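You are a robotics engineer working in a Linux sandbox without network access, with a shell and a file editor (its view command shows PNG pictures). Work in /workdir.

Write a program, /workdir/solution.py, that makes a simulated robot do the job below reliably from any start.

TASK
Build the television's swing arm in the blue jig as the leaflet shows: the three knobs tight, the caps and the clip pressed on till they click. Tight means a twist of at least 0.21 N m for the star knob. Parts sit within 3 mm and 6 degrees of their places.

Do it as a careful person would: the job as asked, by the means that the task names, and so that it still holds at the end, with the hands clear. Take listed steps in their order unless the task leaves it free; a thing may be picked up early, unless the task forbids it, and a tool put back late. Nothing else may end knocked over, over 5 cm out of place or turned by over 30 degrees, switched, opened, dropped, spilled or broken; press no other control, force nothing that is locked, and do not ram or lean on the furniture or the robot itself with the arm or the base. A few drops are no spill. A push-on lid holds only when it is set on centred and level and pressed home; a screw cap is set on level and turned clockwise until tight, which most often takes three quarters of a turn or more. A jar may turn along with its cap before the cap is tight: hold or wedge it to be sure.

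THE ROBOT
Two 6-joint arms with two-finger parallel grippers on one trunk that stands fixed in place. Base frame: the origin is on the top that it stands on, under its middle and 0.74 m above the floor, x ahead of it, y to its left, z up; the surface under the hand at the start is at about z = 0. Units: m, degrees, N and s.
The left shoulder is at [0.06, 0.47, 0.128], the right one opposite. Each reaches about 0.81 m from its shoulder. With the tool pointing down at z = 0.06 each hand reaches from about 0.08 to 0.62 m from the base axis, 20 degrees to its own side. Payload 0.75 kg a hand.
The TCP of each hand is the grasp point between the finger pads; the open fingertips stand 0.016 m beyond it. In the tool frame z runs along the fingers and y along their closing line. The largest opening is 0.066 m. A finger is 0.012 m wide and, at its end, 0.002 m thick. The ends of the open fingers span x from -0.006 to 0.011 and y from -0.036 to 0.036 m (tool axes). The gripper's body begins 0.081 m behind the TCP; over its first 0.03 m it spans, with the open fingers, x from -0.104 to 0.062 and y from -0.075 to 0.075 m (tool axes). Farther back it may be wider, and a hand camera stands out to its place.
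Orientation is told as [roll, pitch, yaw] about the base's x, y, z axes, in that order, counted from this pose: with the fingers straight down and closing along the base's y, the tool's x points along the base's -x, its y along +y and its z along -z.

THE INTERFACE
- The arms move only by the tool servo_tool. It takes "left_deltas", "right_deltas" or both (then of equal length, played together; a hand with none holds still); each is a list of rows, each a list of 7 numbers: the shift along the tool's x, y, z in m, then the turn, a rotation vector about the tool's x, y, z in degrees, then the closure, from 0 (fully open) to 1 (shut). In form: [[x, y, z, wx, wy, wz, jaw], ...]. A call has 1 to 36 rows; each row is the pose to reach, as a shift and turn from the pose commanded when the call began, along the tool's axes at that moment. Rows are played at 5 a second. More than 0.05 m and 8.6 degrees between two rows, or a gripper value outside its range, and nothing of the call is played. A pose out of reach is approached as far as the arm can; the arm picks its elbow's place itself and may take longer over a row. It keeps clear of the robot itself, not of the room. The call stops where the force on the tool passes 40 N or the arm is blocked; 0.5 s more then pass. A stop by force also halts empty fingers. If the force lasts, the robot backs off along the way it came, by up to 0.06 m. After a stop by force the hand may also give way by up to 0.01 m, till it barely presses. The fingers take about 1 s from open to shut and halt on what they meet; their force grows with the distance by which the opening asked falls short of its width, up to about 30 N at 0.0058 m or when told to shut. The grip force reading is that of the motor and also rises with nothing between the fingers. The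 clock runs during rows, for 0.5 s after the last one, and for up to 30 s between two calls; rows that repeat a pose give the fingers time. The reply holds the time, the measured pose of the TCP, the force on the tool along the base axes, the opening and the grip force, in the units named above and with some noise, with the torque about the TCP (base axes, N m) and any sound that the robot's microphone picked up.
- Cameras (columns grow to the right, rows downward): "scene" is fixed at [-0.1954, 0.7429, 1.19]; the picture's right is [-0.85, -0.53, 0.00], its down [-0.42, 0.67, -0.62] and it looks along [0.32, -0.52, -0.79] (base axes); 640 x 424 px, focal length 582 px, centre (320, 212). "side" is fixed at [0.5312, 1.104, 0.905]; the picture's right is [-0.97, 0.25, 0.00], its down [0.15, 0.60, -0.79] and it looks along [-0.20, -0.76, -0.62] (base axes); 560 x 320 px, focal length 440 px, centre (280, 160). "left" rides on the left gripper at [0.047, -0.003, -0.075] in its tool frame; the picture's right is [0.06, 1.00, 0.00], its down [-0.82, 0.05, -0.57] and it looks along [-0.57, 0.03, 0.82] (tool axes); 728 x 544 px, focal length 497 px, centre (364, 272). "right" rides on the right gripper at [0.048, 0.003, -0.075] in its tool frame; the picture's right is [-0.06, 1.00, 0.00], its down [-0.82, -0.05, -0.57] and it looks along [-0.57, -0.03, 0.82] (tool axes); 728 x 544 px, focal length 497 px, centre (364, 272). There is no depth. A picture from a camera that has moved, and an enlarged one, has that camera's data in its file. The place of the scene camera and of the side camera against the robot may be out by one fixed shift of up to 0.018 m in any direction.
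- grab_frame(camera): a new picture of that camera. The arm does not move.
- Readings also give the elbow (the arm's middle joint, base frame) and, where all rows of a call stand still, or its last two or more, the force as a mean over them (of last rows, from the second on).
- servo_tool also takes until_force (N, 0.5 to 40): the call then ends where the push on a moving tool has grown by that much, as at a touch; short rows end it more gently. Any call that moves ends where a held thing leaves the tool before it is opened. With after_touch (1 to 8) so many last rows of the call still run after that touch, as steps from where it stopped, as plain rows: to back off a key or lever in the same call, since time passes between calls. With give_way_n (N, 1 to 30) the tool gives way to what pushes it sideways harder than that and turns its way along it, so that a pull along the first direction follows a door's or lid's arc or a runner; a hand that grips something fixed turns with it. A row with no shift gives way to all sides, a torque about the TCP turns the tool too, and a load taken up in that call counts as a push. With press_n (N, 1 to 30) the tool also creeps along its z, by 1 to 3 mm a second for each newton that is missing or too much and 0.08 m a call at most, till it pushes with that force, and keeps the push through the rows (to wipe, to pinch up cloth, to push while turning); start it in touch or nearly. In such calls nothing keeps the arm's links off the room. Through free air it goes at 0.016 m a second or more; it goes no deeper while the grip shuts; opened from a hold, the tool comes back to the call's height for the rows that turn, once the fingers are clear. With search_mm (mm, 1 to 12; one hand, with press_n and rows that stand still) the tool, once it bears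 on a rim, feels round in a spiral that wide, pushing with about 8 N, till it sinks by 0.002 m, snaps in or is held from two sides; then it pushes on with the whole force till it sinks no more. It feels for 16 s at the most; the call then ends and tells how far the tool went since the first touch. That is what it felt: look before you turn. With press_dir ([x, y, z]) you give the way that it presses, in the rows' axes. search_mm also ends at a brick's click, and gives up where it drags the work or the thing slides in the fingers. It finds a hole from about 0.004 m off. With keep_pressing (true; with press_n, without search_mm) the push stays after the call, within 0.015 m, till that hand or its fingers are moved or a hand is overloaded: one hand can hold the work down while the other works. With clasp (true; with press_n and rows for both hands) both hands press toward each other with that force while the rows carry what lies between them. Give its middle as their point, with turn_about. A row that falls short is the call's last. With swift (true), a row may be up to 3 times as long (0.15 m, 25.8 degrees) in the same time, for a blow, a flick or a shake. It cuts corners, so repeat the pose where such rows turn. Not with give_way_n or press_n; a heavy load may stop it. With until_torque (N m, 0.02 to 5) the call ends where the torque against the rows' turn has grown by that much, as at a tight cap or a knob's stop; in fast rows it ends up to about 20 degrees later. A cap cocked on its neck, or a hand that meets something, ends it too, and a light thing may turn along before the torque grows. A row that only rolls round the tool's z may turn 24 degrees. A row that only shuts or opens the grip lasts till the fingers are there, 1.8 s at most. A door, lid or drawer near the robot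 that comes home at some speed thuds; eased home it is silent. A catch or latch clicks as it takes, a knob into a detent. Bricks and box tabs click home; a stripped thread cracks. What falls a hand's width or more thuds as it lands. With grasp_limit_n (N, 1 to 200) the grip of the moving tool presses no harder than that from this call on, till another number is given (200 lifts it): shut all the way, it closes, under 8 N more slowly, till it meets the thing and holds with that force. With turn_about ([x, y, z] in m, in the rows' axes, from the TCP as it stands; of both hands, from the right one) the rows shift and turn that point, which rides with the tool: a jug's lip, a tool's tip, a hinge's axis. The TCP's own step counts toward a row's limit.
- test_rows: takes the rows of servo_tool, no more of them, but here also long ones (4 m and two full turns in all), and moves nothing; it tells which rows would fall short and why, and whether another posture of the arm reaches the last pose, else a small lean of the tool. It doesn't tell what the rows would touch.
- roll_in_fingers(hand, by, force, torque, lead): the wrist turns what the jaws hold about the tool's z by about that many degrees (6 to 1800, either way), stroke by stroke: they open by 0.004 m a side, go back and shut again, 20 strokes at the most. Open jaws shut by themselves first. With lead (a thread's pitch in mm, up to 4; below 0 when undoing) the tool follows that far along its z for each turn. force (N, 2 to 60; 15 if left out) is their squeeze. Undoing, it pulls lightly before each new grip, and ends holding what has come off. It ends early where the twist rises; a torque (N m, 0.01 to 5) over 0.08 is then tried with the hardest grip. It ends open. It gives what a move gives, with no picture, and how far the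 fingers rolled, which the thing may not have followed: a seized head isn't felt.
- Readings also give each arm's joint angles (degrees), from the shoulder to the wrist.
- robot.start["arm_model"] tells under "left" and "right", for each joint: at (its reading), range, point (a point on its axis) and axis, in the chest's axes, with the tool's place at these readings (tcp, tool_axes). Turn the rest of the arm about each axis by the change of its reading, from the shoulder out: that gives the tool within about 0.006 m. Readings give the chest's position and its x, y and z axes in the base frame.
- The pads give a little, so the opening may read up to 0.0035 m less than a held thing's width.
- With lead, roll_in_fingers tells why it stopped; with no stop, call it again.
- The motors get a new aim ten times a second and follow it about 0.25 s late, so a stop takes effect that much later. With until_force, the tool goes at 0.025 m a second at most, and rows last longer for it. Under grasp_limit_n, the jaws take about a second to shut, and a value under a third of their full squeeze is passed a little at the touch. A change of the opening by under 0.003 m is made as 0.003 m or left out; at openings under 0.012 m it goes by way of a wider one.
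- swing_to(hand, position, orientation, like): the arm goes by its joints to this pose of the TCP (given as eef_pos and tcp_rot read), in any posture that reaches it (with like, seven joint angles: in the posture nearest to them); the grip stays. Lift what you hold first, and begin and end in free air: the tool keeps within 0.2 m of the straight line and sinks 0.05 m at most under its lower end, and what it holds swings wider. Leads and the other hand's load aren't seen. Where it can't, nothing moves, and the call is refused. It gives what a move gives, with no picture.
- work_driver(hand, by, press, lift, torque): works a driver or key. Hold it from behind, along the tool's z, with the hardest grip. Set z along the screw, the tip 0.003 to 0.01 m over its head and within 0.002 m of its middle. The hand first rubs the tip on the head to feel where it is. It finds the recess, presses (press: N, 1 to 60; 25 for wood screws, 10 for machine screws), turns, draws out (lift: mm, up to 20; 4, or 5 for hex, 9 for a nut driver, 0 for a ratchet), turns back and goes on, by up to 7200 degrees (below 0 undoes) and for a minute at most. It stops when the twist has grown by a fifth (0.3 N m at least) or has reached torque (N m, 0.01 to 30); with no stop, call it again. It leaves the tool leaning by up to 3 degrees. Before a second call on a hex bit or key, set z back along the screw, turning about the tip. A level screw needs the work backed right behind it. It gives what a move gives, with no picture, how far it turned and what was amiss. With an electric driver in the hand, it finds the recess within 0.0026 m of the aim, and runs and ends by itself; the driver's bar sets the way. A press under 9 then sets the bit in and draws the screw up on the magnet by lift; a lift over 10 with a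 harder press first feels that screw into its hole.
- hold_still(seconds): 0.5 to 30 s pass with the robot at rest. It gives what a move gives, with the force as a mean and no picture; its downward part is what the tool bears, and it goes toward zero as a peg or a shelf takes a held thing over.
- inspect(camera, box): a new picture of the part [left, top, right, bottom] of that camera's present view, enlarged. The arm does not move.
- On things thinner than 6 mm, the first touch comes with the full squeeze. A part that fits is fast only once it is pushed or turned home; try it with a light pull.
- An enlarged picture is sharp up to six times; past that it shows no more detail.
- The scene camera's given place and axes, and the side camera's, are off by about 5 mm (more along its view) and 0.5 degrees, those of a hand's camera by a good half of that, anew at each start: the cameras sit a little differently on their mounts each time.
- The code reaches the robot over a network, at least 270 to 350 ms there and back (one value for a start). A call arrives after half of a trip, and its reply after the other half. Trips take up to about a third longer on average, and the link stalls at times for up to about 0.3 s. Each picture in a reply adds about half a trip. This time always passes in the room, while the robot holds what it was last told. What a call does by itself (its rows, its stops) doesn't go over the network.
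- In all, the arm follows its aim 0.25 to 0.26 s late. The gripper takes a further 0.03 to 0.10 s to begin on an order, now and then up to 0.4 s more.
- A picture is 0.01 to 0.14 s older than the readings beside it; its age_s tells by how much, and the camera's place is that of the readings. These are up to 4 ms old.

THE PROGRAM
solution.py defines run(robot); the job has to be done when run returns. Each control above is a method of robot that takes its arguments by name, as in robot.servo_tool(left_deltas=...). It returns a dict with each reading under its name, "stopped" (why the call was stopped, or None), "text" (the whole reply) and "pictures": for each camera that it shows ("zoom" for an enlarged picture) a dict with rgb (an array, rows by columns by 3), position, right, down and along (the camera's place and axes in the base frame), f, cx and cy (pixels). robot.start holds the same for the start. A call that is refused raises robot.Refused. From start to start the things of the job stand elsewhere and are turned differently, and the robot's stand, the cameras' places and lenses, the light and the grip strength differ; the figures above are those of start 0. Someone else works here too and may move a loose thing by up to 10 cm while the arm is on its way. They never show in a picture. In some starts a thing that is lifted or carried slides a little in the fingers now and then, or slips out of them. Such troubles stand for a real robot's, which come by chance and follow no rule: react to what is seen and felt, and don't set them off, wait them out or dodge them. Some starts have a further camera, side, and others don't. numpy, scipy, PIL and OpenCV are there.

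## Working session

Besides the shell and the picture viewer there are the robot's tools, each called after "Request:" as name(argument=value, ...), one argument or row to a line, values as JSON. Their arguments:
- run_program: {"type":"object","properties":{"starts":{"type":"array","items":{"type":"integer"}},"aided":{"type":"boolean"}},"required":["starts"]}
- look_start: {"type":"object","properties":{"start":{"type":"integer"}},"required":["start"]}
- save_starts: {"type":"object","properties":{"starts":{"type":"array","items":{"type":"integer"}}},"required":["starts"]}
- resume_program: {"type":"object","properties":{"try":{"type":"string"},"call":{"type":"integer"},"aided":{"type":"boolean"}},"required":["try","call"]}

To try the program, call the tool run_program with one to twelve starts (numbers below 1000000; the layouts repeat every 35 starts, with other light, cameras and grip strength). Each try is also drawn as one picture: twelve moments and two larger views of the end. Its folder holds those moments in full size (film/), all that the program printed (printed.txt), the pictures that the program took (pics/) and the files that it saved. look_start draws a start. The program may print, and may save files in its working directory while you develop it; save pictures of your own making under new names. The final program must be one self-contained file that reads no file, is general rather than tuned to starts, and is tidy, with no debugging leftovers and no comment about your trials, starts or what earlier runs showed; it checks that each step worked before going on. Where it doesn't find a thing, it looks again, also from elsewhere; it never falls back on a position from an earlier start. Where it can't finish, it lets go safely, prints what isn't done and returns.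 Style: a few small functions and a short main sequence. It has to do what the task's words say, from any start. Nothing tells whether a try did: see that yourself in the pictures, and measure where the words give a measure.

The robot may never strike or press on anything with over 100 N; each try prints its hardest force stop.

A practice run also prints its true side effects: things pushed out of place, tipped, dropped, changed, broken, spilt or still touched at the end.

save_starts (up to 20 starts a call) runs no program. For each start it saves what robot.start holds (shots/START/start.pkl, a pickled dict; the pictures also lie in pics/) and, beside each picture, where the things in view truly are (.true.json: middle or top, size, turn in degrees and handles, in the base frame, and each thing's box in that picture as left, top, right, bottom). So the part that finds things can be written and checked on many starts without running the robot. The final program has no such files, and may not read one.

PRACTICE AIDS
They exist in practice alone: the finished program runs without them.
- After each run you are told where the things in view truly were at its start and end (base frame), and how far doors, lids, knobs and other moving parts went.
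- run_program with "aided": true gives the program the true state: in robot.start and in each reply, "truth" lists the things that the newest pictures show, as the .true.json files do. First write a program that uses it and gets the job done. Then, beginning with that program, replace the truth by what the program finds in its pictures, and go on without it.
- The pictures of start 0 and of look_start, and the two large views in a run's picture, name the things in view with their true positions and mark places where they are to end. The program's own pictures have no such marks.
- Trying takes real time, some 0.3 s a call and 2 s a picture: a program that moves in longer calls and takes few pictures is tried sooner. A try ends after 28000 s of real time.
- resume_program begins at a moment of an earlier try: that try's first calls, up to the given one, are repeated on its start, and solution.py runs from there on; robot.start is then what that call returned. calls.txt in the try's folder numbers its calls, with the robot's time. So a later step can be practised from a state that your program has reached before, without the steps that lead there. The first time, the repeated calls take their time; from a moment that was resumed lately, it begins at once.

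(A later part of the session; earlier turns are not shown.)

View /workdir/view/a.png

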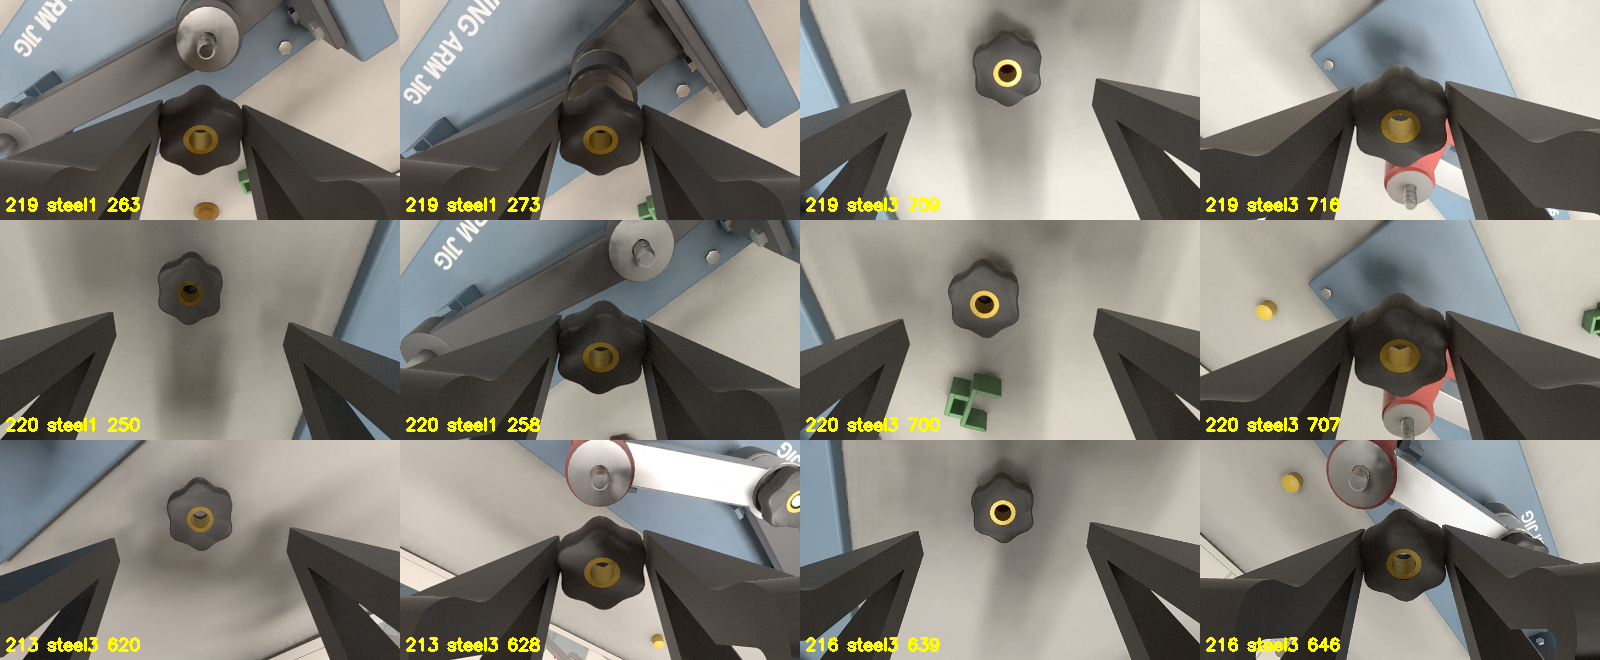

